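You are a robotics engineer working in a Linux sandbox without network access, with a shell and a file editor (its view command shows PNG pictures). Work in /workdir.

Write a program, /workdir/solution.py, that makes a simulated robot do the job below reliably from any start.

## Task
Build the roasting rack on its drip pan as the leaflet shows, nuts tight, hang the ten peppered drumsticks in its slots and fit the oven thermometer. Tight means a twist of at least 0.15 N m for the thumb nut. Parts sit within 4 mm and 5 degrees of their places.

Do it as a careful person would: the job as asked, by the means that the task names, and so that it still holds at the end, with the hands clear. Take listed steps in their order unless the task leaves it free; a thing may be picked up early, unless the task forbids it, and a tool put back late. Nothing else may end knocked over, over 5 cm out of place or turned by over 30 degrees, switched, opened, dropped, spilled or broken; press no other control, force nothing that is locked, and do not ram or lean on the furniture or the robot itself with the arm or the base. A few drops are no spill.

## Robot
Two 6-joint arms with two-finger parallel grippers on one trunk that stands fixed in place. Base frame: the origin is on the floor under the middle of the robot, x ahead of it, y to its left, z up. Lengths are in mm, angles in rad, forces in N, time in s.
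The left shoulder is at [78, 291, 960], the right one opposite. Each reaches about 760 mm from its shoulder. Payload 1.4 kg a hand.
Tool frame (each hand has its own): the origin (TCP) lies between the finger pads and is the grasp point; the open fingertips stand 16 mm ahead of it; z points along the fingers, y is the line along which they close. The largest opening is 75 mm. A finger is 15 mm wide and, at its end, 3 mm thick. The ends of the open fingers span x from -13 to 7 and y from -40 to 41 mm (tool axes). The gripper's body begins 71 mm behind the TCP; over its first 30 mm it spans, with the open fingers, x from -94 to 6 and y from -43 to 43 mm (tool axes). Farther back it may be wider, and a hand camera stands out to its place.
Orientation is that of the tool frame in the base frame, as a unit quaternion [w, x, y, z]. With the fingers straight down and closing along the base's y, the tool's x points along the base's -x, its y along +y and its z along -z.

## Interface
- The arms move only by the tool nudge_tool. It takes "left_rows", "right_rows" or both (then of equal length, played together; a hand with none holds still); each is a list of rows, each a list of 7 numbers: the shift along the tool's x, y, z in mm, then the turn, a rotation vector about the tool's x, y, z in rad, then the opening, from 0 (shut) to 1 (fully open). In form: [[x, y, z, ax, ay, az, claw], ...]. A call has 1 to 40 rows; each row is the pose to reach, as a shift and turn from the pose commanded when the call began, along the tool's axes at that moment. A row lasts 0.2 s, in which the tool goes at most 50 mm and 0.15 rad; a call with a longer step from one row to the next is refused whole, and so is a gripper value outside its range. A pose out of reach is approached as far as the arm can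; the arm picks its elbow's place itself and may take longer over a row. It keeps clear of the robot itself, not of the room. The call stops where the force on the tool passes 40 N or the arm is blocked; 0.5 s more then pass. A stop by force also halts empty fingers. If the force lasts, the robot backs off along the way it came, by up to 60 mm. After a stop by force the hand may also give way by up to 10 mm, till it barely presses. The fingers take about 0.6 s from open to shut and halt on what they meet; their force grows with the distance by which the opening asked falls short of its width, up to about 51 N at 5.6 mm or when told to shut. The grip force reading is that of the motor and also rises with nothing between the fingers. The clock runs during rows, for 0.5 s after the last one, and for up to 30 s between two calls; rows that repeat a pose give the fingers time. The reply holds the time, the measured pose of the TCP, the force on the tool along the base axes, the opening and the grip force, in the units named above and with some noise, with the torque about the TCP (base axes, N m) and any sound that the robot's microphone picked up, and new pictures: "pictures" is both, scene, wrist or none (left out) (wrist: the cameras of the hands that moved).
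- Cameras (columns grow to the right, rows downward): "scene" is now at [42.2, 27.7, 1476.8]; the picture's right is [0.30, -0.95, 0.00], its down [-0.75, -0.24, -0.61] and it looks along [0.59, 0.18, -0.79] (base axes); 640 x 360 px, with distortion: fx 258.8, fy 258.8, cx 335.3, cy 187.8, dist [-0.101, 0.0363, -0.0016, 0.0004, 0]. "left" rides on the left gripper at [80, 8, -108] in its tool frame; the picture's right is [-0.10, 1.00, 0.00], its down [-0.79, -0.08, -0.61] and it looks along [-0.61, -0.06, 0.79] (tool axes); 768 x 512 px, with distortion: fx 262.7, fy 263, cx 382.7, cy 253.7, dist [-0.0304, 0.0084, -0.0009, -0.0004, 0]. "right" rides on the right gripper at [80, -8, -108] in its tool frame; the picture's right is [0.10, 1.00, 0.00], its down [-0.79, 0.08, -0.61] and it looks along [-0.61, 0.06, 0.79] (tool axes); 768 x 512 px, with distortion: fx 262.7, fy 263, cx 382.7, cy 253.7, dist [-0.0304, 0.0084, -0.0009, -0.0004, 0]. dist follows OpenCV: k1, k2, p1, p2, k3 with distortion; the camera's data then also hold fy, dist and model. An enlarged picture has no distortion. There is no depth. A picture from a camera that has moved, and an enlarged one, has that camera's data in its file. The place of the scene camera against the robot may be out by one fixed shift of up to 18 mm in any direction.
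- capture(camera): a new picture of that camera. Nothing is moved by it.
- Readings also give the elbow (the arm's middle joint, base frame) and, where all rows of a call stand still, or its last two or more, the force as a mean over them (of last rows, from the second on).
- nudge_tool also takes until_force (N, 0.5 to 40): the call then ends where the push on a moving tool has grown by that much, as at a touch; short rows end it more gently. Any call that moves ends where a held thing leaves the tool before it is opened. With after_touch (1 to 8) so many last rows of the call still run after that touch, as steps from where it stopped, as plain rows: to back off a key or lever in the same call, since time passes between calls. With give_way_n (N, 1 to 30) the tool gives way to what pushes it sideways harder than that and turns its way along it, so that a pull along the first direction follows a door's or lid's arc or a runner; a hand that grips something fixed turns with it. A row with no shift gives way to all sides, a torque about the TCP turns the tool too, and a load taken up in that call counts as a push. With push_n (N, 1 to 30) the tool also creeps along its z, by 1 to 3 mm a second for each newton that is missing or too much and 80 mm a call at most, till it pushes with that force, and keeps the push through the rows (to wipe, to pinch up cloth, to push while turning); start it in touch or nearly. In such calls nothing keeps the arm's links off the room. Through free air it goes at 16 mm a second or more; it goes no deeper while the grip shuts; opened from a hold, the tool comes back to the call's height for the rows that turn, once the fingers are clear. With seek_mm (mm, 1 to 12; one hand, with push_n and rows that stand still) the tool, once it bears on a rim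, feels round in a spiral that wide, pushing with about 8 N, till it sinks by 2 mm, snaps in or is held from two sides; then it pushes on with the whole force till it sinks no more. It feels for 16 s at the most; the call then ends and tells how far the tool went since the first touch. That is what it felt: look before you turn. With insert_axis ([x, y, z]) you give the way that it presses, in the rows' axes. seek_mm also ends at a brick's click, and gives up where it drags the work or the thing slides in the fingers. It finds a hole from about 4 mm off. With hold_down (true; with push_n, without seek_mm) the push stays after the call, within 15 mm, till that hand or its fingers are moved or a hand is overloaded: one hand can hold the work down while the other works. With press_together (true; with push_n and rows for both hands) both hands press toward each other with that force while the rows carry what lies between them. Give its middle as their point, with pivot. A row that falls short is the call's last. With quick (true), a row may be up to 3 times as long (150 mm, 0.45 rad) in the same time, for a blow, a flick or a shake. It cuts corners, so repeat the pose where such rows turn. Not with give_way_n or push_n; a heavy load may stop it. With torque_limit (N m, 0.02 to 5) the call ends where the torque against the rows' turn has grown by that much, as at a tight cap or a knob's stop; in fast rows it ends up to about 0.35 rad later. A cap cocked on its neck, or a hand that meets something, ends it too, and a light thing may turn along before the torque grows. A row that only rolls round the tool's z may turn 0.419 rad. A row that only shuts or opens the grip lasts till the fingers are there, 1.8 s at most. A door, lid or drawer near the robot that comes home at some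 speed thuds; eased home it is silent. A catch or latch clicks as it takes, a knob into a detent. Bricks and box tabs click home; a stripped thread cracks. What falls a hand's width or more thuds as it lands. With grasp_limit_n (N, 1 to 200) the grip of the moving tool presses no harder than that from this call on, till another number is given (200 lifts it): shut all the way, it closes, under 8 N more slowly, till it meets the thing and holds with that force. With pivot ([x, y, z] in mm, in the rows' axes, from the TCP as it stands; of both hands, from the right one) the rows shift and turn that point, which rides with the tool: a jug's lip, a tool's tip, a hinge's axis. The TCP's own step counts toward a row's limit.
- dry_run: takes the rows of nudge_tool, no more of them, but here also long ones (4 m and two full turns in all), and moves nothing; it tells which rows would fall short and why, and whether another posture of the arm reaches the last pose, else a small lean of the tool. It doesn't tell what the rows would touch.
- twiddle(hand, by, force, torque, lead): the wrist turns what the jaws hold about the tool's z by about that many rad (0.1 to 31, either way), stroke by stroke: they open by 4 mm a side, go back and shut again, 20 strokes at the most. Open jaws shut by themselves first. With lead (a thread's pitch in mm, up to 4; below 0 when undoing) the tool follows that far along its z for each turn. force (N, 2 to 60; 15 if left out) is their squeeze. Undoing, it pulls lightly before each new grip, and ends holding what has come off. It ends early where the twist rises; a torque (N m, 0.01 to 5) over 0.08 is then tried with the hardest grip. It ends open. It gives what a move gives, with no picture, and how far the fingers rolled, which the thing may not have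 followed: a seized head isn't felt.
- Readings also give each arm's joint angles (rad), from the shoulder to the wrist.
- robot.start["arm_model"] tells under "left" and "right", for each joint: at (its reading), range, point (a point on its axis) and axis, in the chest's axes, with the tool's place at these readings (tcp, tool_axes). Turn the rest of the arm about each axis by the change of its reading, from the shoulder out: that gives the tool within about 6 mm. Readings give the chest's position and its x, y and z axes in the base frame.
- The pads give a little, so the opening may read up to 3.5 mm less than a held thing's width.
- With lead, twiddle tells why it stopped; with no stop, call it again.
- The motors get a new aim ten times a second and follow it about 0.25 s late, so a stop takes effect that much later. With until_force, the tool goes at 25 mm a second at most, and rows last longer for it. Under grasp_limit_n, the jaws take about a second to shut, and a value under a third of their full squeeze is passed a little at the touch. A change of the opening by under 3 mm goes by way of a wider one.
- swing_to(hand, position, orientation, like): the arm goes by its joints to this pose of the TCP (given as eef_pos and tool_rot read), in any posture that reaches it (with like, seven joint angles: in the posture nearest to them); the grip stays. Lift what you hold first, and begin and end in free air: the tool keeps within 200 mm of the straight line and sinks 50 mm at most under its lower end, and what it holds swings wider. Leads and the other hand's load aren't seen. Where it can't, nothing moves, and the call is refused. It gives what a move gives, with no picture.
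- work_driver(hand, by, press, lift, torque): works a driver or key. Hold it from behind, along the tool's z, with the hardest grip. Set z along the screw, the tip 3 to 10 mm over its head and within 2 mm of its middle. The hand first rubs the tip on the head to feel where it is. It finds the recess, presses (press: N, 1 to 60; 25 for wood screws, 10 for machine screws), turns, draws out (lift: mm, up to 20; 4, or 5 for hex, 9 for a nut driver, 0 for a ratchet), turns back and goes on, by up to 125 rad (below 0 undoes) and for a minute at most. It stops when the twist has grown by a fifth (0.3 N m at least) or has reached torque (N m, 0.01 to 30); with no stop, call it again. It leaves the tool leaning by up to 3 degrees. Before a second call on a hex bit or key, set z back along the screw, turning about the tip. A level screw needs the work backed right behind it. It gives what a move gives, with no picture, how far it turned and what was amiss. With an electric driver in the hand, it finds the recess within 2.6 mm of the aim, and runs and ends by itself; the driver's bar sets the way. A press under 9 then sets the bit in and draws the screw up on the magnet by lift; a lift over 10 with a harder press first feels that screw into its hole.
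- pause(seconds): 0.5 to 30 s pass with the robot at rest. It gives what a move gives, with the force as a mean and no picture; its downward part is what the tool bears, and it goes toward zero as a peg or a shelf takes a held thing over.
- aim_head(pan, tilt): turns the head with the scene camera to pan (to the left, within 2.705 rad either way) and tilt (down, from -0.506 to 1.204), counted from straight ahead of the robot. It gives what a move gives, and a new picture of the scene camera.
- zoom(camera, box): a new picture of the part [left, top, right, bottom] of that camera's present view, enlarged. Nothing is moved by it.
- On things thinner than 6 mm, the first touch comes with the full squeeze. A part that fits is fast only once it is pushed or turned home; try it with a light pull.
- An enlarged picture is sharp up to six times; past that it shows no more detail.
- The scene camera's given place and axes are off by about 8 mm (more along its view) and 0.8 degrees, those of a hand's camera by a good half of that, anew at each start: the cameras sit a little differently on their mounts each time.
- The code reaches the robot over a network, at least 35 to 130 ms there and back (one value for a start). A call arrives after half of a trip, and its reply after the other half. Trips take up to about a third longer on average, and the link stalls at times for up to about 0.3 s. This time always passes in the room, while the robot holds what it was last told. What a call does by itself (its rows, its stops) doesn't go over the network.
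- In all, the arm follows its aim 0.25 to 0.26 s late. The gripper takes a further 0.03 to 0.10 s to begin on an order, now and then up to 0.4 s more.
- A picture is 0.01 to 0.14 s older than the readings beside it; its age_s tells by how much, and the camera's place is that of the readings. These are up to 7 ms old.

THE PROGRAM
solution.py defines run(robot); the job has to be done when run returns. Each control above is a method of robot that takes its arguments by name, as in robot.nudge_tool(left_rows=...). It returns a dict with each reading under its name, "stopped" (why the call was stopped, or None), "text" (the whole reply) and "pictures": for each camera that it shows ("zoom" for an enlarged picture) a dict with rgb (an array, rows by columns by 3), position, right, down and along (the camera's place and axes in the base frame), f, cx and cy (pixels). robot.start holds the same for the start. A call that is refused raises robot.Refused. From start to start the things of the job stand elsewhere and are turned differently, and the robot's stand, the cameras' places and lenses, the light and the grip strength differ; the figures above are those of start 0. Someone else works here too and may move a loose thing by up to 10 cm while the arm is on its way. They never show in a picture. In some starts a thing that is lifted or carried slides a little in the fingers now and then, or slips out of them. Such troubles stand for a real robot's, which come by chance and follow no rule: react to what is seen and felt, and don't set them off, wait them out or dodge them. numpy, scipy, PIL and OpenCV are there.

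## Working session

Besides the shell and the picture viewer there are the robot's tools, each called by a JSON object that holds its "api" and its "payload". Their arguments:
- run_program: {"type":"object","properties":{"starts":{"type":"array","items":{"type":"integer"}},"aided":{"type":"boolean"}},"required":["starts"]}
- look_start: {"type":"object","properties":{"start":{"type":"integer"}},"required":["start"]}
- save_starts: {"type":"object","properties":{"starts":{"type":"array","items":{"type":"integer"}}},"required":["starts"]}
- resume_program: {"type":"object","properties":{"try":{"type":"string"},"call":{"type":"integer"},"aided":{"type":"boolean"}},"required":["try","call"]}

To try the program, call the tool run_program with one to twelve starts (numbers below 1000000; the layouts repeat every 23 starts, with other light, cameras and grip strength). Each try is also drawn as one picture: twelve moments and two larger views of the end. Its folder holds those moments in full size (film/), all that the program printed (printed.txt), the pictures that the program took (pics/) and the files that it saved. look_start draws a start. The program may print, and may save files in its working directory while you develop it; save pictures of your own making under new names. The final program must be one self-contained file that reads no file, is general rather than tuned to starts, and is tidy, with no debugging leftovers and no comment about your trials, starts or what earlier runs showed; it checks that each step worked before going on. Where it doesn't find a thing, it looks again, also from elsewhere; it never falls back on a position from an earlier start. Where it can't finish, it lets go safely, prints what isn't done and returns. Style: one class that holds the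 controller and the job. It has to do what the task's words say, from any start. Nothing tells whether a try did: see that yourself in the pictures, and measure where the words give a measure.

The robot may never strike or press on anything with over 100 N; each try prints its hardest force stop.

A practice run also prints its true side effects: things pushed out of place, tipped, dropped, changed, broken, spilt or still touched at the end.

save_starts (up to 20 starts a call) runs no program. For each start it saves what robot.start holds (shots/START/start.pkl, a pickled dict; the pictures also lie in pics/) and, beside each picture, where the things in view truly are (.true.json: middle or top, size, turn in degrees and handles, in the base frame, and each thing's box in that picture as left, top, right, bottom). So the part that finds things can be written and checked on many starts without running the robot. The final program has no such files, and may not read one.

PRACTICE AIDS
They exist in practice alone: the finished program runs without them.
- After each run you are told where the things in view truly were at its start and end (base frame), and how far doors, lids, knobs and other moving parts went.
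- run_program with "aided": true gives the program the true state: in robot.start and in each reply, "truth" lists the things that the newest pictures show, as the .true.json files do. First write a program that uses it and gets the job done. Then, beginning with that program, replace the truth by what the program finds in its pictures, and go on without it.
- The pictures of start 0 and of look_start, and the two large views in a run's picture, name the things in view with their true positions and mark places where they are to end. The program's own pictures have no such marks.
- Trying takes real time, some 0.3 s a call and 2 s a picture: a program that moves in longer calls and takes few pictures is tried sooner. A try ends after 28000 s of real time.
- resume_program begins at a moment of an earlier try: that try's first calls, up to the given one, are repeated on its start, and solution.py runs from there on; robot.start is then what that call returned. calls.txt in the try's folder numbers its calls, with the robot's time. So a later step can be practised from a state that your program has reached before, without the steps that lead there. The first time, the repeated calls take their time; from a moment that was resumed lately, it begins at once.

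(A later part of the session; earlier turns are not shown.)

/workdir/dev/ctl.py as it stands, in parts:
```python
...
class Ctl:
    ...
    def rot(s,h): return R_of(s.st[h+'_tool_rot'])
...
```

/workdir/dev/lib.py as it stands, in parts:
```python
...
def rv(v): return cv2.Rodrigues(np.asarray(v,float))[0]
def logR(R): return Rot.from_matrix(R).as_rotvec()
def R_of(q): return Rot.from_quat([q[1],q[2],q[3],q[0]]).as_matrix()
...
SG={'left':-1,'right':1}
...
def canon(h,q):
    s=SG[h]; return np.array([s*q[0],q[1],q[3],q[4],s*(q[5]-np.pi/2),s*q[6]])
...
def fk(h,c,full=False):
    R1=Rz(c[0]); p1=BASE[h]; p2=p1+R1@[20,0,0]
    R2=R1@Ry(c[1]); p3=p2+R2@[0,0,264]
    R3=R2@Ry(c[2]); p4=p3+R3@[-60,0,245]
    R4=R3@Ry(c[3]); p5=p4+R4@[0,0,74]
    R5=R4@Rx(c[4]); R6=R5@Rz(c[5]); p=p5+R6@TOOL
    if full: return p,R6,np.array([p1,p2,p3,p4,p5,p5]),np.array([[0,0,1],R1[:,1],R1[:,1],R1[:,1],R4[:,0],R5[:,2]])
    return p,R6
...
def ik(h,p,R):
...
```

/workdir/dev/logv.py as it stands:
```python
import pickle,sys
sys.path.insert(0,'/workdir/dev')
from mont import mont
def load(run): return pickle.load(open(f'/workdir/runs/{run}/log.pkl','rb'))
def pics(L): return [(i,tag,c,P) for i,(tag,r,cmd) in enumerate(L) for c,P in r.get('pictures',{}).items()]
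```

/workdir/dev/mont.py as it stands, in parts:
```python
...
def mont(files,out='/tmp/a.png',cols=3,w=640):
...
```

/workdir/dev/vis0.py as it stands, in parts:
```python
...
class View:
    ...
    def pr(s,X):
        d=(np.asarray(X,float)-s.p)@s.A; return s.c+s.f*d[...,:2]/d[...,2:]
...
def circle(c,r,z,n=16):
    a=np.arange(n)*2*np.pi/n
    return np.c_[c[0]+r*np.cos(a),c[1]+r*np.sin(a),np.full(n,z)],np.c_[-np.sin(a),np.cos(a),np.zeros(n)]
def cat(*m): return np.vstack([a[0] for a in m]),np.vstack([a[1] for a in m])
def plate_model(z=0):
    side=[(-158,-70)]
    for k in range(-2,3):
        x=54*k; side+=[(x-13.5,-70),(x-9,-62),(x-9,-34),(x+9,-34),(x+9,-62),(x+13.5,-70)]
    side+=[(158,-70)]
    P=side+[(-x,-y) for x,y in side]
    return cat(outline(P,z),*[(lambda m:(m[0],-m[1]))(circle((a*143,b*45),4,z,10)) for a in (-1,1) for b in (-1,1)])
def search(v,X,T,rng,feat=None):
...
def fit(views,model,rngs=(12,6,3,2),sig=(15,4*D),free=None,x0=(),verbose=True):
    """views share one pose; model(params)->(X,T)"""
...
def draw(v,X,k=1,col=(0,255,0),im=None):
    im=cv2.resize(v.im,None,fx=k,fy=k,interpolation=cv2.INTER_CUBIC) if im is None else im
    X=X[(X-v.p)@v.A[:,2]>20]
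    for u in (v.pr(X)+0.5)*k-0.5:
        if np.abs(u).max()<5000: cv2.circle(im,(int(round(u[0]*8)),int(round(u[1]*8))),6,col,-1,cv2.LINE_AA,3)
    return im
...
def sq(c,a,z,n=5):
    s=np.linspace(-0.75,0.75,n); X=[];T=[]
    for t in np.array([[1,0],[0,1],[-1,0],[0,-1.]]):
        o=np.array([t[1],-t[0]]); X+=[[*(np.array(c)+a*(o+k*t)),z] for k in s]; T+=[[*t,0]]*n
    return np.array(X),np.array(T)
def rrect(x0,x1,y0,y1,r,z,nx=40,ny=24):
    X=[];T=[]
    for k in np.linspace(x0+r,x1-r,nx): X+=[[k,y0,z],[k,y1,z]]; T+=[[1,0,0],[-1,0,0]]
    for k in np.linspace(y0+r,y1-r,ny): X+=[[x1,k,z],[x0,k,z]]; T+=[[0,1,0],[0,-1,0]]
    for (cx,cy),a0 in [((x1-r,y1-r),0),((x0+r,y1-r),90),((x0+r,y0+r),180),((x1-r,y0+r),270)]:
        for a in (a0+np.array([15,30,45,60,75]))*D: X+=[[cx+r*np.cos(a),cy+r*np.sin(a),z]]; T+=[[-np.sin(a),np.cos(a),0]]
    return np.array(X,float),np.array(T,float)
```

View /tmp/a.png

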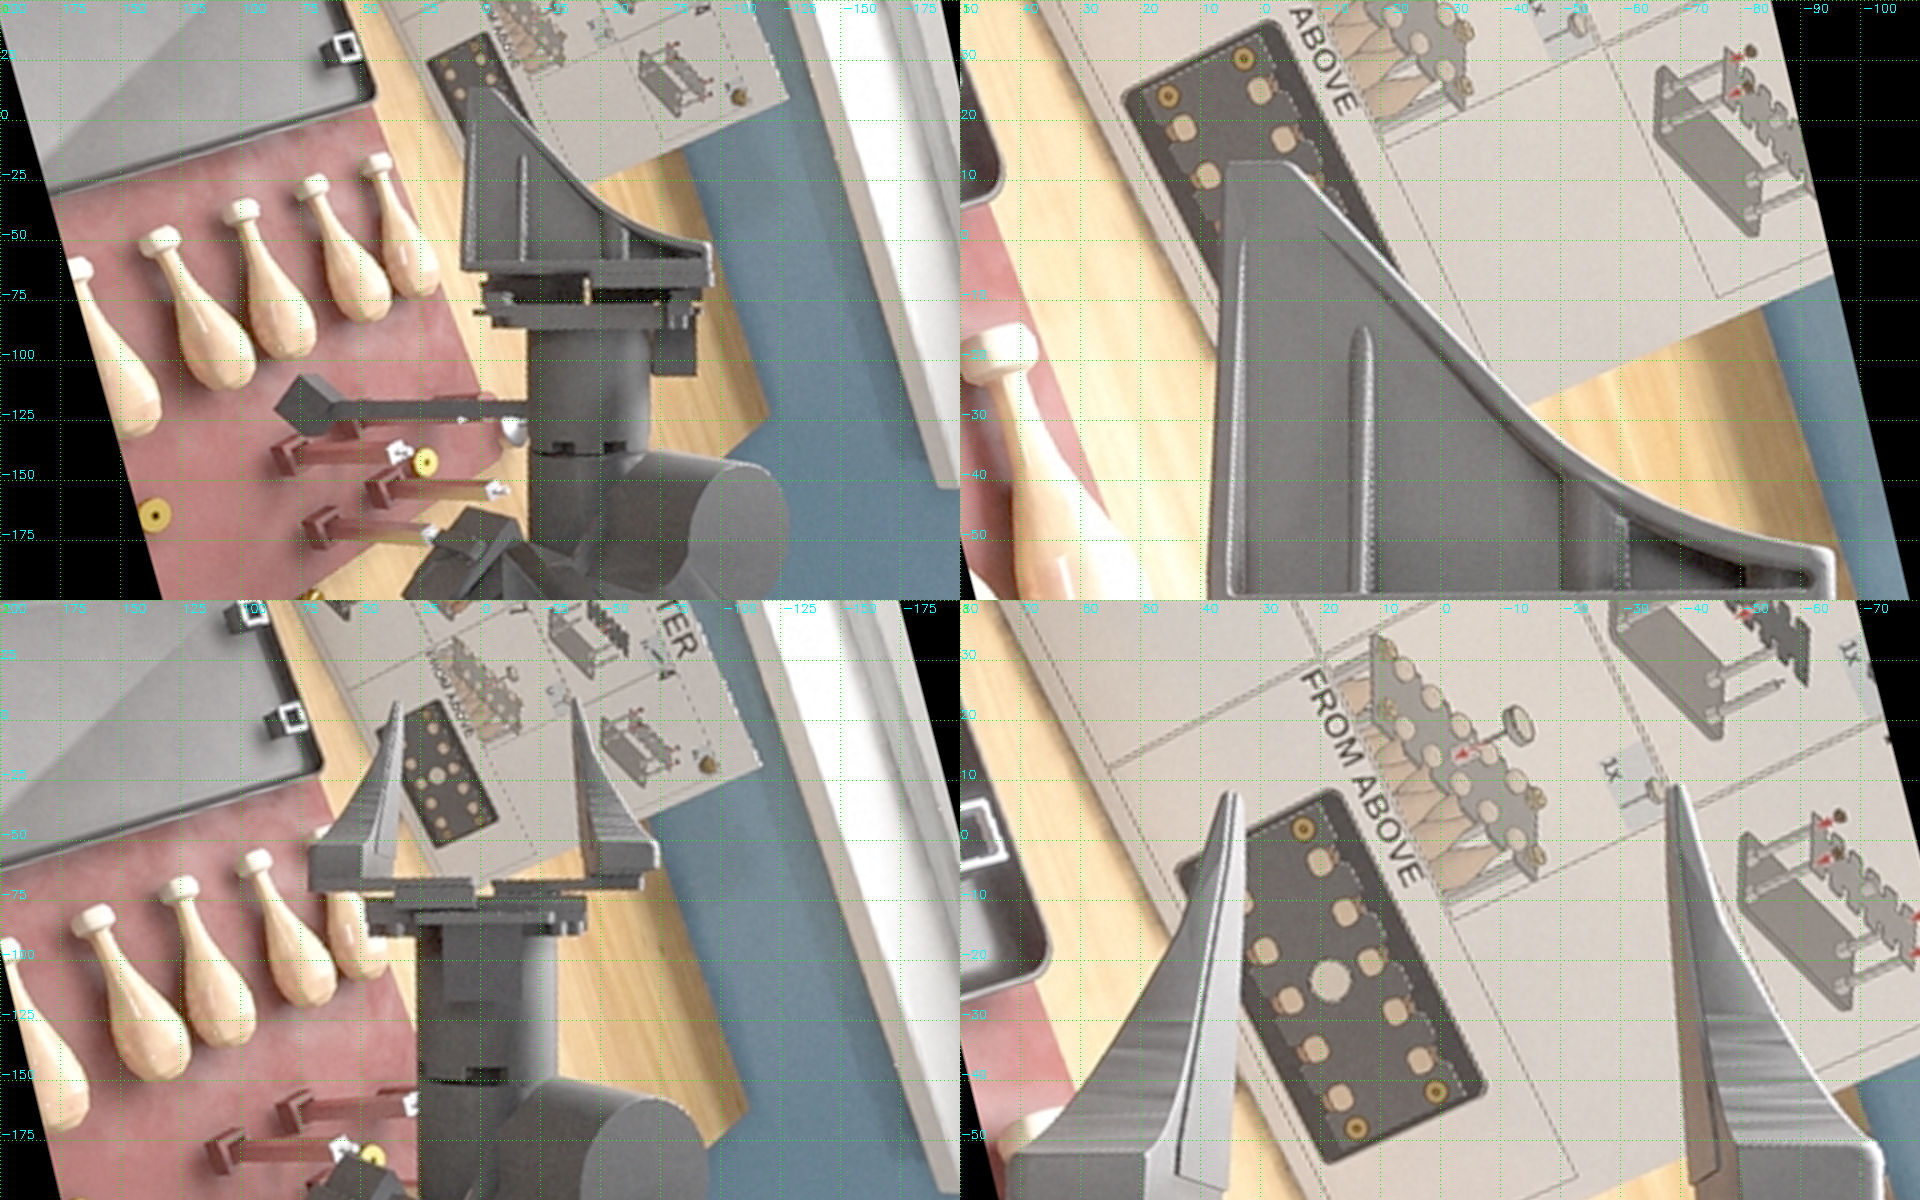

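```bash
cd /workdir/dev
cat > loc0.py <<'EOF'
from vis0 import *
def redness(im):
    f=cv2.GaussianBlur(im.astype(np.float32),(0,0),0.8)+6
    return (f[...,0]-f[...,1])/(f[...,0]+f[...,1])
PM=plate_model(765)
def world(pan,cp):
    o=np.array([pan[0],pan[1],0]); cp=cp-o
    X,T=rrect(-169,169,-440,440,18,750,25,60); N=np.c_[T[:,1],-T[:,0],0*T[:,0]]
    X[((cp-X)*N).sum(1)>0,2]=740.5
    keep=~((X[:,1]>290)&(X[:,0]>-160))&~((np.abs(X[:,1])<100))
    mat=(X[keep],T[keep],np.ones(keep.sum()))
    X,T=rrect(-166.3,166.3,-92.6,92.6,14,769.5,30,16); N=np.c_[T[:,1],-T[:,0],0*T[:,0]]
    keep=((cp-X)*N).sum(1)<20
    pan_=(X[keep],T[keep],np.where(np.abs(X[keep,1])>85,-1,0))
    X,T=PM; X=X+[0,365,0]; pl=(X[::2],T[::2],-np.ones(len(X[::2])))
    X,T=cat(*[sq((a*143,b*45),10.2,780.5) for a in (-1,1) for b in (-1,1)],*[sq((x,y),6,900,3) for x in (-35,30) for y in (-335,-400)])
    M=[mat,pan_,pl,(X,T,np.zeros(len(X)))]
    return np.vstack([m[0] for m in M])+o,np.vstack([m[1] for m in M]),np.concatenate([m[2] for m in M])
FING=np.array([[140,512],[140,330],[280,220],[320,220],[325,350],[445,350],[435,205],[480,205],[620,330],[620,512]])
def visible(v,X,h):
    u=v.pr(X); F=FING if h=='left' else FING*[-1,1]+[2*383,0]
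    m=np.zeros(v.im.shape[:2],np.uint8); cv2.fillPoly(m,[F.astype(np.int32)],1)
    ok=((X-v.p)@v.A[:,2]>30)&(u[:,0]>30)&(u[:,0]<738)&(u[:,1]>15)&(u[:,1]<490)
    ok[ok]=m[u[ok,1].astype(int),u[ok,0].astype(int)]==0
    return ok
def coarse(v,X,T,S,tcp):
    r=cv2.GaussianBlur(np.clip(redness(v.im),0.05,0.28),(0,0),3); gy,gx=np.gradient(r)
    k=S!=0; X,T,S=X[k],T[k],S[k]
    u=v.pr(X); n=v.pr(X+np.c_[-T[:,1],T[:,0],0*S]*0.5)-u; t=v.pr(X+T*0.5)-u; m=np.c_[t[:,1],-t[:,0]]; m*=(np.sign((m*n).sum(1))/np.linalg.norm(m,axis=1)*S)[:,None]
    g=np.arange(-7,7.1,1)*D; W=np.stack(np.meshgrid(g,g,g),-1).reshape(-1,3); RR=Rot.from_rotvec(W).as_matrix()
    best=None
    piv=v.p
    d=np.einsum('nj,kjl->knl',X-piv,RR@v.A); U=np.round(v.c+v.f*d[...,:2]/d[...,2:]).astype(int)
    x=np.clip(U[...,0],0,767); y=np.clip(U[...,1],0,511)
    sc=np.clip(gx[y,x]*m[:,0]+gy[y,x]*m[:,1],-0.005,0.012).sum(1); i=sc.argmax(); v.A=RR[i]@v.A
def locate(P,h,pan,verbose=False):
    v=View(P); X,T,S=world(pan,v.p); k=visible(v,X,h); coarse(v,X[k],T[k],S[k],None)
    for rr in [(8,5,3),(3,2,2)]:
        X,T,S=world(pan,v.p); k=visible(v,X,h); X,T=X[k],T[k]
        fit([v],lambda p:(X,T),rr,sig=(30,8*D),verbose=False)
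    u,n,ok=search(v,X,T,3); e=((v.pr(X)-u)*n).sum(1); good=ok&(np.abs(e)<0.7)
    v.X=X; v.good=good
    Jm=[]
    for i in range(6):
        p,A=v.p,v.A; dd=np.eye(6)[i]*1e-3; u0=v.pr(X); v.p=p+dd[:3]; v.A=rv(dd[3:]*D)@A; Jm.append(((v.pr(X)-u0)*n).sum(1)[good]/1e-3); v.p,v.A=p,A
    Jm=np.array(Jm).T; v.sd=np.sqrt(np.diag(np.linalg.inv(Jm.T@Jm+1e-6*np.eye(6))))
    return v
if __name__=='__main__':
    out={}
    for s in range(4):
        L=load(f'006_start{s}'); P=np.array([t['centre'] for t in L[0][1]['truth'] if t['name']=='slotted plate'][0]); pan=P+[0,-365,-27]
        rows=[]; ims=[]
        for i,tag,c,Pc in pics(L):
            if not tag.startswith('cap'): continue
            st=L[i-1][1]; v=locate(Pc,c,pan)
            rows.append(dict(h=c,tag=tag,q=canon(c,st[c+'_joint angles']),p=np.array(st[c+'_eef_pos']),R=R_of(st[c+'_tool_rot']),cp0=v.p0,A0=v.A0,cp=v.p,A=v.A,n=v.good.sum(),frac=v.good.mean(),sd=v.sd,qprev=canon(c,L[i-3][1].get(c+'_joint angles',L[i-2][1].get(c+'_joint angles',st[c+'_joint angles'])))))
            if s==0 and 'cal' in tag and len(ims)<44: ims.append(draw(v,v.X[~v.good],1,(255,0,255),draw(v,v.X[v.good])))
        out[s]=rows
        if s==0: mont(ims[::5],'/tmp/a.png',3,640)
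    pickle.dump(out,open('/tmp/cal.pkl','wb'))
    for r in out[0][:48]:
        R=r['A']@r['A0'].T; tcp=r['cp']+R@(r['p']-r['cp0'])
        print(r['tag'][4:],r['q'].round(1),r['n'],'%.2f'%r['frac'],'tcp',(tcp-r['p']).round(1),'rot(tool)',(r['R'].T@logR(R)/D).round(1),'sd %.1f'%r['sd'][:3].max())
EOF
time python3 loc0.py
```

```text
left cal [ 0.4  0.6  1.2  1.2  0.  -1. ] 202 0.79 tcp [-8.   0.1 -1.4] rot(tool) [ 1.1 -1.5  1.4] sd 0.8
left cal [ 0.3 -0.3  2.7  0.   0.   0.7] 202 0.76 tcp [-1.9  5.5  6.9] rot(tool) [-2.4 -1.   0.8] sd 0.5
left cal [ 0.2  0.6  1.6  1.2 -0.1  0.3] 150 0.67 tcp [ 0.2  6.2 -3. ] rot(tool) [-1.3 -2.2  0.7] sd 0.4
left cal [-0.3  0.3  1.6  1.4 -0.   1.1] 95 0.65 tcp [ 6.2 -0.8 -2.9] rot(tool) [-3.  -0.7  0.8] sd 2.0
left cal [-0.2  0.7  1.3  1.1  0.   0.3] 100 0.69 tcp [ 0.9  1.5 -0.8] rot(tool) [-1.7 -1.8  1.3] sd 0.6
left cal [-0.6 -0.1  2.1  0.7  0.1  0.1] 126 0.59 tcp [2.5 1.4 4.9] rot(tool) [-1.2 -1.5  1.6] sd 0.8
left cal [-0.4  0.5  1.3  1.4  0.  -1.6] 184 0.74 tcp [-7.5 -4.6 -0.2] rot(tool) [ 2.1 -0.6  1.5] sd 1.3
left back0+1 [-0.4  0.5  1.3  1.4  0.  -1.6] 188 0.73 tcp [-7.1 -3.  -0.5] rot(tool) [ 1.9 -0.6  1.1] sd 1.3
left back0-1 [-0.4  0.5  1.3  1.4  0.  -1.6] 188 0.74 tcp [-7.7 -4.4 -0.3] rot(tool) [ 1.9 -0.6  1.4] sd 1.3
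left back4+1 [-0.4  0.5  1.2  1.4  0.  -1.6] 187 0.74 tcp [-7.3 -4.1 -0.5] rot(tool) [ 2.  -0.5  1.2] sd 1.3
left back4-1 [-0.4  0.5  1.2  1.4 -0.  -1.6] 199 0.74 tcp [-7.  -3.2 -0.6] rot(tool) [ 1.9 -0.7  1.2] sd 1.3
left back5+1 [-0.4  0.5  1.2  1.4 -0.  -1.6] 196 0.74 tcp [-7.8 -4.  -0.5] rot(tool) [ 1.9 -0.7  1.4] sd 1.3
left back5-1 [-0.4  0.5  1.2  1.4 -0.  -1.6] 200 0.74 tcp [-7.2 -3.8 -0.5] rot(tool) [ 1.9 -0.7  1.2] sd 1.3
left cal [-0.5 -0.1  2.3  0.5  0.1 -0.2] 132 0.65 tcp [0.3 1.7 1.8] rot(tool) [-1.  -1.9  1.2] sd 0.5
left cal [-0.2  0.7  1.3  1.2  0.  -0.5] 186 0.79 tcp [-2.6  2.3 -0.8] rot(tool) [ 0.4 -2.2  1.5] sd 0.6
left cal [-0.4  0.8  1.2  1.4  0.1  0.8] 74 0.73 tcp [ 8.7 -0.6 -4.8] rot(tool) [-2.2 -0.8  1.2] sd 1.7
left cal [-0.5  0.1  2.3  0.4 -0.   1.4] 72 0.59 tcp [ 5.6 -5.   5.9] rot(tool) [-2.4  0.6  1.2] sd 0.9
left cal [-0.1  0.7  1.6  1.1 -0.   0.2] 104 0.47 tcp [ 2.5 -1.   0.3] rot(tool) [-1.2 -1.6  0.8] sd 0.3
left cal [ 0.4  1.   0.8  1.4 -0.   0.1] 159 0.95 tcp [-3.7  7.3 -2.8] rot(tool) [-1.  -2.2  1.1] sd 0.5
left cal [ 0.3  0.2  1.6  1.4  0.  -1.5] 216 0.86 tcp [-6.3  0.4 -0.9] rot(tool) [ 2.1 -0.5  1.3] sd 1.0
left back0+1 [ 0.3  0.2  1.6  1.4  0.  -1.5] 215 0.86 tcp [-6.  -0.1 -1.1] rot(tool) [ 2.1 -0.5  1.1] sd 1.0
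left back0-1 [ 0.3  0.2  1.7  1.4  0.  -1.5] 206 0.84 tcp [-6.7 -1.6 -0.7] rot(tool) [ 2.  -0.4  1.6] sd 1.0
left back4+1 [ 0.3  0.2  1.7  1.4  0.  -1.5] 205 0.85 tcp [-5.9 -1.9 -0.9] rot(tool) [ 2.2 -0.4  1.4] sd 1.1
left back4-1 [ 0.3  0.2  1.7  1.4  0.  -1.5] 210 0.86 tcp [-6.5 -1.4 -1. ] rot(tool) [ 2.1 -0.5  1.5] sd 1.0
left back5+1 [ 0.3  0.2  1.7  1.4  0.  -1.5] 215 0.87 tcp [-7.1 -0.9 -1. ] rot(tool) [ 2.  -0.3  1.6] sd 1.0
left back5-1 [ 0.3  0.2  1.7  1.4  0.  -1.5] 210 0.86 tcp [-6.  -1.  -0.7] rot(tool) [ 2.2 -0.4  1.4] sd 1.0
left cal [-0.4 -0.1  2.1  1.   0.   0.2] 150 0.68 tcp [2.1 1.4 0.7] rot(tool) [-1.5 -1.9  0.9] sd 0.7
left cal [-0.1 -0.1  1.8  1.1  0.  -0.4] 251 0.78 tcp [-4.4  1.9  0.2] rot(tool) [ 0.2 -2.1  1.4] sd 0.8
left cal [-0.   0.2  2.   0.8  0.   0.3] 187 0.57 tcp [ 2.   1.2 -0.2] rot(tool) [-1.9 -1.8  1. ] sd 0.3
left cal [-0.   0.5  1.6  1.3  0.1  0.7] 99 0.76 tcp [ 3.3  1.1 -7.7] rot(tool) [-3.6 -0.7  0.8] sd 1.7
left cal [-0.4  0.3  1.8  0.7  0.   0.1] 106 0.61 tcp [1.9 2.1 2.6] rot(tool) [-1.  -1.6  1.5] sd 1.3
left cal [-0.5  0.4  1.6  1.1 -0.   0.5] 93 0.67 tcp [ 3.8 -0.8 -1.1] rot(tool) [-2.1 -1.8  0.8] sd 1.4
left cal [-0.1  0.1  1.8  1.   0.   1.7] 83 0.74 tcp [ 2.9 -1.4  4.5] rot(tool) [-2.7  0.8  1.2] sd 2.2
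left back0+1 [-0.1  0.1  1.8  1.   0.1  1.7] 89 0.78 tcp [3.  0.4 4.4] rot(tool) [-2.7  0.8  0.9] sd 2.2
left back0-1 [-0.1  0.1  1.8  1.   0.1  1.7] 90 0.81 tcp [ 3.6 -1.5  4.5] rot(tool) [-2.6  0.8  1.2] sd 2.4
left back4+1 [-0.1  0.1  1.8  1.   0.1  1.7] 81 0.77 tcp [ 3.7 -0.9  4.2] rot(tool) [-2.6  0.5  1. ] sd 2.4
left back4-1 [-0.1  0.1  1.8  1.   0.   1.7] 94 0.81 tcp [ 2.4 -0.3  4.3] rot(tool) [-2.8  0.8  1.1] sd 1.9
left back5+1 [-0.1  0.1  1.8  1.   0.1  1.7] 95 0.79 tcp [ 2.8 -1.4  4.4] rot(tool) [-2.7  0.7  1.3] sd 1.8
left back5-1 [-0.1  0.1  1.8  1.   0.1  1.7] 87 0.82 tcp [ 3.9 -1.1  4.6] rot(tool) [-2.6  0.7  1.1] sd 2.6
left cal [ 0.3 -0.3  2.3  0.9  0.1  0.5] 231 0.77 tcp [-2.   6.6  0.5] rot(tool) [-1.8 -1.7  1.5] sd 0.4
right cal [ 0.6 -0.1  1.8  1.1  0.   0. ] 165 0.57 tcp [-2.  -2.1 -6.1] rot(tool) [ 1.   1.1 -2.9] sd 0.6
right cal [ 0.7 -0.1  1.8  0.8 -0.1 -0.2] 230 0.62 tcp [-1.2 -0.5 -6.7] rot(tool) [ 1.3  1.4 -3. ] sd 1.0
right cal [ 0.9  0.9  0.9  1.2 -0.1 -0.4] 43 0.47 tcp [ 0.7 -7.4  0.9] rot(tool) [ 2.7  2.5 -1.5] sd 2.6
right cal [ 0.7 -0.   2.1  0.8 -0.   1.6] 79 0.62 tcp [-2.4  2.  -5.6] rot(tool) [ 1.4 -0.1 -2.8] sd 1.2
right cal [ 0.9  0.6  1.3  0.9 -0.2  0.7] 200 0.67 tcp [-0.4 -2.7 -5.9] rot(tool) [ 2.1  0.7 -2.6] sd 0.9
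right cal [ 0.8  0.7  1.1  1.3 -0.1 -1.4] 160 0.61 tcp [ 1.3 -2.2 -5.4] rot(tool) [-0.3  0.8 -2.8] sd 1.0
right cal [0.8 0.4 1.8 0.5 0.3 0.6] 93 0.51 tcp [ 0.2  4.2 -8.1] rot(tool) [ 1.8  1.3 -3.2] sd 1.9
right back0+1 [0.8 0.4 1.8 0.5 0.3 0.6] 95 0.54 tcp [ 0.3  3.4 -8.2] rot(tool) [ 1.8  1.2 -3.2] sd 1.9
real	0m42.655s
user	0m41.895s
sys	0m1.810s
```

View /tmp/a.png

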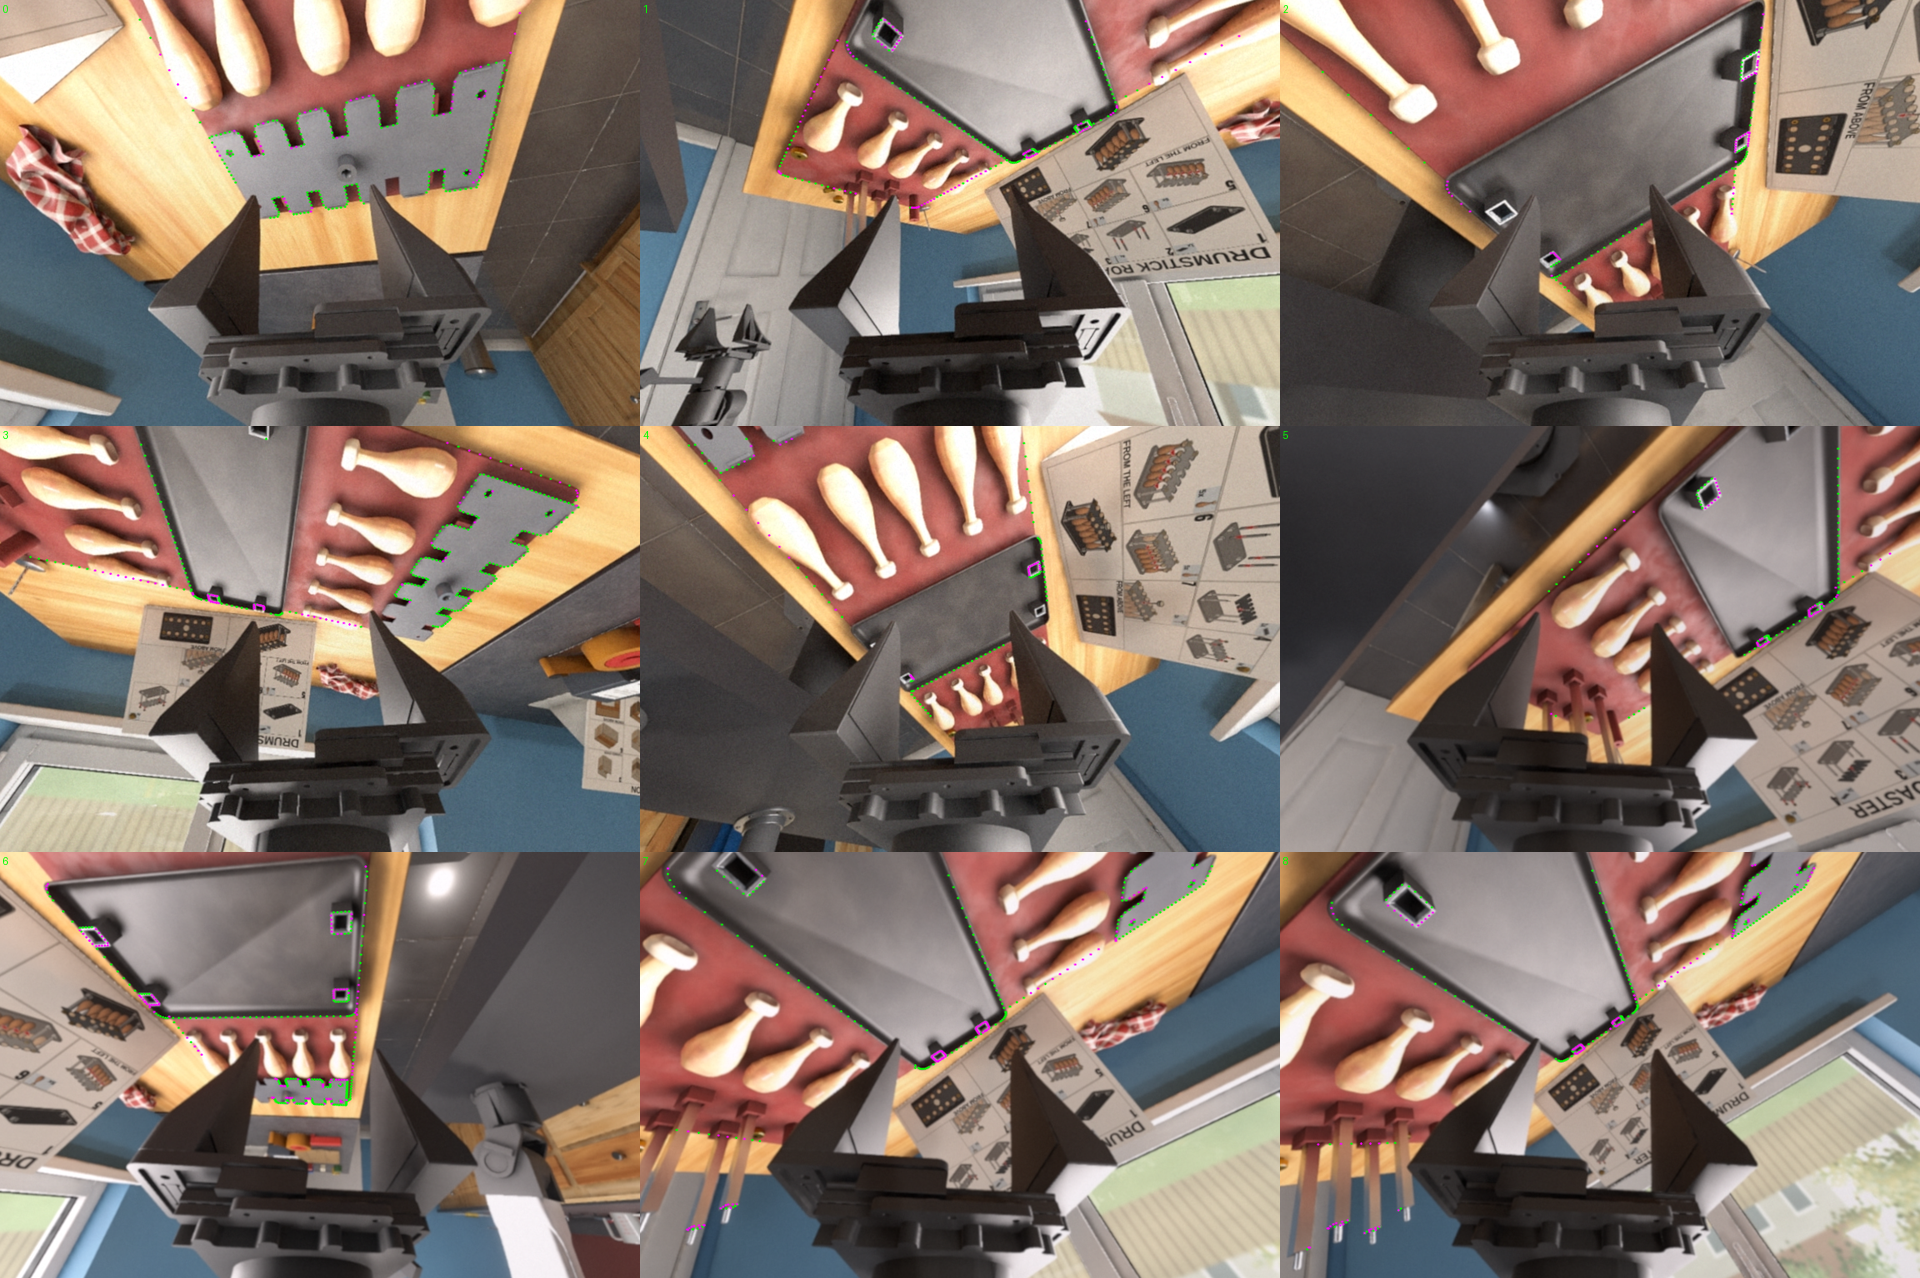

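```bash
cd /workdir/dev; cat > ba.py <<'EOF'
from loc0 import *
names='sock_z sock_a rim_x rim_y rim_z rim_r mat_x0 mat_x1 mat_y0 mat_y1 tab_z mat_z plate_z panx pany boss_z boss_r sx'.split()
g=np.array([780.5,10.2,166.3,92.6,769.5,14,-169,169,-440,440,740.5,750,765,0,0,792,12,143.])
def world2(g,pan,cp,sel=None):
    G=dict(zip(names,g)); o=np.array([pan[0],pan[1],0]); cp=cp-o; po=np.array([G['panx'],G['pany'],0])
    X,T=rrect(G['mat_x0'],G['mat_x1'],G['mat_y0'],G['mat_y1'],18,G['mat_z'],25,60); N=np.c_[T[:,1],-T[:,0],0*T[:,0]]
    X0,_=rrect(-169,169,-440,440,18,750,25,60)
    X[((cp-X0)*N).sum(1)>0,2]=G['tab_z']
    keep=~((X0[:,1]>290)&(X0[:,0]>-160))&~((np.abs(X0[:,1])<100))&~((X0[:,0]>0)&(np.abs(X0[:,1])<280))
    mat=(X[keep],T[keep])
    X,T=rrect(-G['rim_x'],G['rim_x'],-G['rim_y'],G['rim_y'],G['rim_r'],G['rim_z'],30,16); N=np.c_[T[:,1],-T[:,0],0*T[:,0]]
    X0,_=rrect(-166.3,166.3,-92.6,92.6,14,769.5,30,16)
    keep=((cp-X0)*N).sum(1)<20
    pan_=(X[keep]+po,T[keep])
    pl=cat((PM[0]+[0,365,G['plate_z']-765],PM[1]),circle((0,365),G['boss_r'],G['boss_z']))
    so=cat(*[sq((a*G['sx']+po[0],b*45+po[1]),G['sock_a'],G['sock_z']) for a in (-1,1) for b in (-1,1)])
    lg=cat(*[sq((x,y),6,900,3) for x in (-35,30) for y in (-335,-400)])
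    X,T=cat(mat,pan_,pl,so,lg); return X+o,T
Vs=[]
for s in (0,1,2):
    L=load(f'006_start{s}'); P=np.array([t['centre'] for t in L[0][1]['truth'] if t['name']=='slotted plate'][0]); pan=P+[0,-365,-27]
    for i,tag,c,Pc in pics(L):
        if tag.endswith('cal'):
            v=locate(Pc,c,pan); v.pan=pan; v.h=c
            if v.good.sum()>80 and v.good.mean()>0.55: Vs.append(v)
del L
for it in range(6):
    H=np.eye(len(g))*0.01; b=np.zeros(len(g)); keep=[]; tot=[]
    for v in Vs:
        cp=v.p.copy(); X,T=world2(g,v.pan,cp); k=visible(v,X,v.h)&(np.linalg.norm(X-cp,axis=1)<450)
        u,n,ok=search(v,X[k],T[k],3); k=np.where(k)[0][ok]; u,n=u[ok],n[ok]
        res=lambda X:((v.pr(X[k])-u)*n).sum(1)
        e=res(X); w=1/(1+(e/0.5)**2); tot+=list(np.abs(e))
        Jg=np.array([(res(world2(g+0.01*np.eye(len(g))[i],v.pan,cp)[0])-e)/0.01 for i in range(len(g))]).T
        Jp=[]
        for i in range(6):
            p,A=v.p,v.A; dd=np.eye(6)[i]*1e-3; v.p=p+dd[:3]; v.A=rv(dd[3:]*D)@A; Jp.append((res(X)-e)/1e-3); v.p,v.A=p,A
        Jp=np.array(Jp).T; Ai=np.linalg.inv(Jp.T@(w[:,None]*Jp)+1e-3*np.eye(6)); B=Jp.T@(w[:,None]*Jg); bp=Jp.T@(w*e)
        H+=Jg.T@(w[:,None]*Jg)-B.T@Ai@B; b+=Jg.T@(w*e)-B.T@Ai@bp; keep.append((Ai,B,bp))
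    dg=-np.linalg.solve(H,b); g=g+dg
    for v,(Ai,B,bp) in zip(Vs,keep):
        d=-Ai@(bp+B@dg); v.p=v.p+d[:3]; v.A=rv(d[3:]*D)@v.A
    print(np.median(tot).round(3),end=' ')
print({n:(round(float(a),2),round(float(s)*.3,2)) for n,a,s in zip(names,g,np.sqrt(np.diag(np.linalg.inv(H))))})
EOF
time python3 ba.py
```

```text
0.253 0.231 0.222 0.217 0.211 0.21 {'sock_z': (779.03, 0.14), 'sock_a': (10.61, 0.01), 'rim_x': (166.56, 0.04), 'rim_y': (92.54, 0.03), 'rim_z': (768.69, 0.15), 'rim_r': (12.21, 0.08), 'mat_x0': (-169.94, 0.03), 'mat_x1': (170.35, 0.24), 'mat_y0': (-440.35, 0.17), 'mat_y1': (441.41, 0.11), 'tab_z': (742.11, 0.18), 'mat_z': (749.1, 0.17), 'plate_z': (764.13, 0.15), 'panx': (-0.63, 0.04), 'pany': (-0.05, 0.04), 'boss_z': (791.24, 0.15), 'boss_r': (11.99, 0.02), 'sx': (142.92, 0.03)}
real	0m34.919s
user	0m34.329s
sys	0m1.116s
```

```bash
cd /workdir/dev; sed -i 's/rrect(-169,169,-440,440,18,750,25,60)/rrect(-170,170,-440,441,18,749.3,25,60)/; s/>0,2\]=740.5/>0,2]=742/; s/rrect(-166.3,166.3,-92.6,92.6,14,769.5,30,16)/rrect(-167.1,165.9,-92.5,92.5,12,768.8,30,16)/; s/sq((a\*143,b\*45),10.2,780.5)/sq((a*143-0.6,b*45),10.6,779.1)/; s/plate_model(765)/plate_model(764.2)/; s/v.sd=np.sqrt/v.H=Jm.T@Jm; v.sd=np.sqrt/; s/sd=v.sd,/sd=v.sd,H=v.H,/' loc0.py; python3 loc0.py >/dev/null; cat > t6.py <<'EOF'
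from lib import *
from scipy.optimize import least_squares
out=pickle.load(open('/tmp/cal.pkl','rb'))
def grav(h,q):
    p,R,P,A=fk(h,q,True)
    ms=[(1.47,(P[1]+P[2])/2,1),(0.98,(P[2]+P[3])/2,2),(0.47,(P[3]+P[4])/2,3),(0.4,P[4]+R[:,2]*20,4),(0.5,P[4]+R@[5,0,85],5)]
    return np.array([sum(np.cross((c-P[j])/1000,[0,0,-9.81*m])@A[j] for m,c,k in ms if k>=j) for j in range(6)])
for s,rows in out.items():
  for h in SG:
    R_=[r for r in rows if r['h']==h and r['n']>70 and r['frac']>0.55]
    G=[grav(h,r['q']) for r in R_]; Lw=[np.linalg.cholesky(np.linalg.inv(np.linalg.inv(r['H']+1e-6*np.eye(6))+np.diag([.3,.3,.3,.1,.1,.1])**2)).T for r in R_]
    Q=[ik(h,r['p'],r['R']) for r in R_]; Q=[r['q'] if q is None else q for q,r in zip(Q,R_)]
    mp=np.mean([r['R'].T@(r['cp0']-r['p']) for r in R_],0); mR=Rot.from_matrix([r['R'].T@r['A0'] for r in R_]).mean().as_matrix()
    Q=[ik(h,r['cp0']-r['A0']@mR.T@mp,r['A0']@mR.T) for r in R_]
    for mode in (0,1,2):
        def err(x):
            E=[]
            for r,g,q in zip(R_,G,Q):
                p,R=fk(h,q+x[:6]*D+(mode>0)*x[12:18]*g*D+(mode>1)*x[18:24]*np.tanh(g/0.1)*D)
                p=p+(mode>1)*x[24:27]
                E.append(np.r_[p+R@(mp+x[6:9])-r['cp'],logR(R@rv(x[9:12]*D)@mR@r['A'].T)/D])
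            return np.array(E)
        f=lambda x:np.r_[np.concatenate([l@e for l,e in zip(Lw,err(x))]),x/np.r_[[3]*6,[3]*3,[1]*3,[1]*12,[3]*3]*0.5]
        r=least_squares(f,np.zeros(27),loss='soft_l1'); x=r.x; E=err(x)
        print(s,h,len(R_),'cost %.0f'%r.cost,'med',np.median(np.abs(E),0),'dq',x[:6].round(1),'cam',x[6:12].round(1),*(['k',x[13:17]] if mode else []),*(['b',x[19:24].round(1),x[24:].round(1)] if mode>1 else []))
EOF
python3 t6.py
```

```text
0 left 40 cost 419 med [2.5  1.53 1.74 0.13 0.22 0.15] dq [-0.8 -1.7  2.7 -3.2 -0.8  1.1] cam [ 0.9  4.  -3.  -0.2  0.2 -0.7]
0 left 40 cost 309 med [1.27 1.31 0.64 0.2  0.2  0.14] dq [-0.8 -3.5  3.5 -2.3 -0.7  1. ] cam [ 1.1  3.5  2.  -0.3  0.3 -0.6] k [ 0.2  -0.3   1.24  3.49]
0 left 40 cost 144 med [0.71 0.73 0.48 0.2  0.11 0.14] dq [-0.2 -1.   0.4 -1.7 -0.6  1.5] cam [ 1.2  3.2 -1.  -0.4  0.2 -0.5] k [ 0.06 -0.1   0.37  0.15] b [-0.1  0.   0.1  0.1  0.2] [-8.  -2.  -4.6]
0 right 31 cost 212 med [1.   0.77 0.64 0.15 0.15 0.19] dq [ 0.1  0.7 -0.2  0.6  0.5 -2. ] cam [ 2.   2.6  2.   0.8  0.3 -0.9]
0 right 31 cost 201 med [0.91 0.73 0.63 0.15 0.12 0.21] dq [ 0.1  0.4 -1.8  0.7  0.5 -1.9] cam [ 2.1  2.7  3.3  0.8  0.3 -0.9] k [0.01 0.29 0.23 1.03]
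0 right 31 cost 161 med [1.04 0.53 0.41 0.12 0.09 0.18] dq [-0.  -0.7  0.6  0.1  0.6 -2.2] cam [ 2.4  1.5  0.3  0.6  0.3 -0.7] k [ 0.06 -0.09  0.24 -0.41] b [-0.1  0.1  1.   0.2  1.9] [ 3.1  4.8 -4.3]
1 left 29 cost 270 med [1.1  1.46 0.41 0.15 0.15 0.14] dq [ 0.6  0.9 -0.3  0.8  0.8 -1.3] cam [ 6.7  1.6 -5.4  0.1 -0.6 -0.5]
1 left 29 cost 240 med [0.66 1.39 0.41 0.2  0.11 0.15] dq [ 0.8  0.7 -2.2  1.1  1.  -1.2] cam [ 7.   1.1 -3.4 -0.  -0.5 -0.3] k [-0.01  0.36  0.78  0.91]
1 left 29 cost 139 med [0.38 0.45 0.35 0.13 0.06 0.15] dq [ 0.  -0.3  0.1  0.6  0.8 -1.9] cam [ 8.2  1.3 -2.4 -0.  -0.6 -0.4] k [0.05 0.12 0.45 1.41] b [-0.   0.   0.1  0.   1.7] [6.  2.7 3. ]
1 right 29 cost 237 med [1.89 1.25 0.61 0.1  0.21 0.15] dq [ 0.3 -0.   1.9 -2.8 -0.5  2.2] cam [ 3.7 -0.5 -4.8  0.2 -0.9  0.3]
1 right 29 cost 210 med [0.87 1.74 0.73 0.13 0.18 0.14] dq [ 0.3 -1.5  2.9 -2.3 -0.6  2.3] cam [ 3.2 -0.1  0.2  0.2 -0.8  0.2] k [ 0.09 -0.23  0.58  0.48]
1 right 29 cost 107 med [0.79 0.54 0.37 0.08 0.12 0.13] dq [-0.6 -0.3  0.3 -1.5 -0.9  1.4] cam [ 1.7 -0.3  3.6  0.2 -0.6  0.2] k [ 0.04 -0.09  0.37  0.88] b [-0.   0.   0.1 -0.  -0. ] [-10.4   1.3  -0.5]
2 left 37 cost 493 med [1.   2.43 0.74 0.18 0.13 0.1 ] dq [-0.9  2.3 -2.   3.5 -1.6 -0.5] cam [-2.6 -0.9 -0.6  0.6  0.3  0.1]
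2 left 37 cost 406 med [0.89 1.8  0.52 0.09 0.08 0.11] dq [-0.9  3.9 -3.2  3.6 -1.6 -0.5] cam [-0.8 -0.3 -0.6  0.8  0.4 -0. ] k [-0.21  0.09  0.67 -4.19]
2 left 37 cost 124 med [0.29 0.48 0.26 0.1  0.07 0.1 ] dq [-0.6 -0.6  0.3  4.2 -1.5 -0.5] cam [ 1.5 -1.1 -3.   0.7  0.   0.2] k [ 0.04 -0.09  0.25 -2.82] b [-0.1  0.   0.3  0.3 -0.5] [16.4 -0.1 -5.5]
2 right 24 cost 196 med [0.66 1.53 1.22 0.09 0.09 0.12] dq [-0.9  1.3 -0.7  1.7 -0.2 -3.4] cam [ 2.8 -1.6  5.7  0.2 -0.6  0. ]
2 right 24 cost 168 med [0.71 1.08 1.37 0.06 0.08 0.11] dq [-0.9  1.1 -5.   1.8 -0.2 -3.4] cam [ 3.2 -1.8  8.3  0.2 -0.6  0. ] k [-0.01  0.81  0.83  0.79]
2 right 24 cost 125 med [0.87 0.56 1.12 0.1  0.1  0.11] dq [-0.5 -0.4 -1.5  2.6 -0.1 -3.1] cam [ 4.1 -2.2  1.9  0.1 -0.7  0.1] k [0.06 0.42 0.46 0.09] b [-0.  -0.2 -0.7  0.1  0.2] [ 6.9  5.1 -5.8]
3 left 40 cost 231 med [0.7  0.72 0.27 0.11 0.1  0.12] dq [-0.7  0.   0.5 -0.5 -1.3  1.1] cam [ 0.5 -1.9 -1.1  0.  -0.5  0.6]
3 left 40 cost 195 med [0.47 0.82 0.28 0.11 0.08 0.13] dq [-0.7 -0.6 -0.1 -0.3 -1.2  1.1] cam [ 0.2 -1.7  1.3  0.1 -0.4  0.5] k [0.05 0.07 0.77 1.68]
3 left 40 cost 148 med [0.33 0.53 0.23 0.08 0.07 0.14] dq [-0.2 -0.7  0.4  0.1 -1.2  1.5] cam [ 1.  -1.6  0.2  0.1 -0.5  0.6] k [ 0.06 -0.06  0.52  3.26] b [ 0.   0.   0.1 -0.3  1.3] [ 1.1 -3.1 -2.1]
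3 right 35 cost 262 med [1.52 0.69 0.55 0.24 0.2  0.16] dq [ 0.3  0.6  0.2 -0.8  0.5 -2.6] cam [-0.7  0.1 -0.2  0.1 -0.1 -0.3]
3 right 35 cost 220 med [0.9  0.76 0.52 0.2  0.27 0.16] dq [ 0.3 -0.2  0.6 -0.6  0.5 -2.6] cam [-1.  -0.   2.5  0.   0.  -0.2] k [ 0.07 -0.12  0.79  2.25]
3 right 35 cost 200 med [0.8  0.56 0.45 0.14 0.2  0.16] dq [ 0.  -0.3  0.8 -0.6  0.5 -2.9] cam [-0.8 -0.4  1.5 -0.  -0.  -0.2] k [ 0.06 -0.16  0.87  2.65] b [-0.   0.1 -0.1 -0.1  1.3] [-0.9  2.6 -0.8]
```

```bash
cd /workdir/dev
cat > t7.py <<'EOF'
from vis0 import *
import matplotlib; matplotlib.use('Agg'); import matplotlib.pyplot as plt
EOF
python3 t7.py 2>&1 | tail -1; cat > t7.py <<'EOF'
from vis0 import *
exec(open('t6.py').read().split("out=pickle")[0]); exec("def grav"+open('t6.py').read().split("def grav")[1].split("for s,rows")[0])
for s in range(4):
  L=load(f'006_start{s}')
  for h in SG:
    rows=[]; prev=None
    for tag,r,cmd in L:
        if tag=='nudge '+h:
            qc=ik(h,*cmd[h]); q=canon(h,r[h+'_joint angles'])
            if prev is not None and qc is not None: rows.append(np.r_[qc-q,qc-prev,grav(h,q)])
            prev=qc
    A=np.array(rows); txt=f'{s} {h:5s}'
    for j in range(6):
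        k=np.abs(A[:,6+j])>0.06; sg=np.sign(A[k,6+j]); g=A[k,12+j]
        X=np.c_[sg,np.ones(k.sum())] if j in (0,5,4) else np.c_[sg,np.ones(k.sum()),g,sg*np.abs(g)]
        c=np.linalg.lstsq(X,A[k,j]*1000,rcond=None)[0]; txt+=' | '+' '.join('%.1f'%x for x in c)+' (%.1f)'%np.std(X@c-A[k,j]*1000)
    print(txt)
print(A[:,12:].min(0),A[:,12:].max(0))
EOF
python3 t7.py
```

```text
ModuleNotFoundError: No module named 'matplotlib'
0 left  | 4.4 1.8 (2.8) | 5.0 -7.5 0.6 0.8 (3.2) | -16.9 16.0 -3.9 6.0 (5.3) | 9.0 0.2 7.3 4.1 (3.7) | 8.1 -0.6 (2.8) | 7.3 1.5 (3.2)
0 right | 2.7 -0.8 (2.9) | 3.8 -6.3 0.9 1.0 (5.9) | 56.9 -59.6 10.5 -8.9 (7.7) | 12.8 9.6 -14.7 -7.2 (5.4) | 8.0 -0.5 (2.4) | 6.6 0.3 (2.9)
1 left  | 3.7 0.8 (2.8) | 6.5 -1.6 0.4 1.1 (3.3) | 31.1 -12.0 1.9 -4.6 (3.4) | 7.3 2.5 -1.1 3.2 (3.6) | 9.2 -0.2 (2.0) | 7.8 -0.8 (2.3)
1 right | 3.1 -1.3 (2.1) | 5.7 -1.3 0.3 0.9 (3.0) | 44.5 -34.1 6.0 -6.9 (4.9) | 10.2 3.8 -9.9 -6.2 (4.3) | 9.5 0.5 (2.3) | 7.7 0.4 (2.3)
2 left  | 5.5 -0.1 (3.6) | 6.8 -2.4 0.2 1.0 (3.7) | 20.5 -27.1 5.2 -2.5 (5.3) | 9.1 2.8 -2.8 -0.9 (4.7) | 9.1 0.1 (3.1) | 8.0 0.7 (3.7)
2 right | 3.2 0.5 (3.6) | 1.3 2.6 -0.8 2.0 (5.2) | -12.9 29.2 -6.8 5.1 (11.4) | 6.4 -3.0 12.3 15.4 (7.4) | 9.7 0.5 (3.5) | 7.2 0.4 (3.3)
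3 left  | 4.6 -0.8 (2.9) | 6.6 -0.6 0.2 1.0 (3.1) | 6.5 15.7 -3.8 1.3 (4.0) | 8.4 0.0 2.9 6.5 (4.4) | 10.3 0.2 (2.6) | 6.6 -0.6 (1.9)
3 right | 2.7 -1.8 (2.1) | 2.0 5.1 -0.7 1.6 (3.6) | -11.1 19.5 -4.7 4.7 (4.6) | 10.8 -2.4 6.2 4.7 (4.3) | 10.7 -0.7 (2.5) | 8.0 -1.1 (2.1)
[ 0.    1.92  4.16 -0.26 -0.13 -0.02] [ 0.   10.76  5.56  1.12  0.2   0.02]
```

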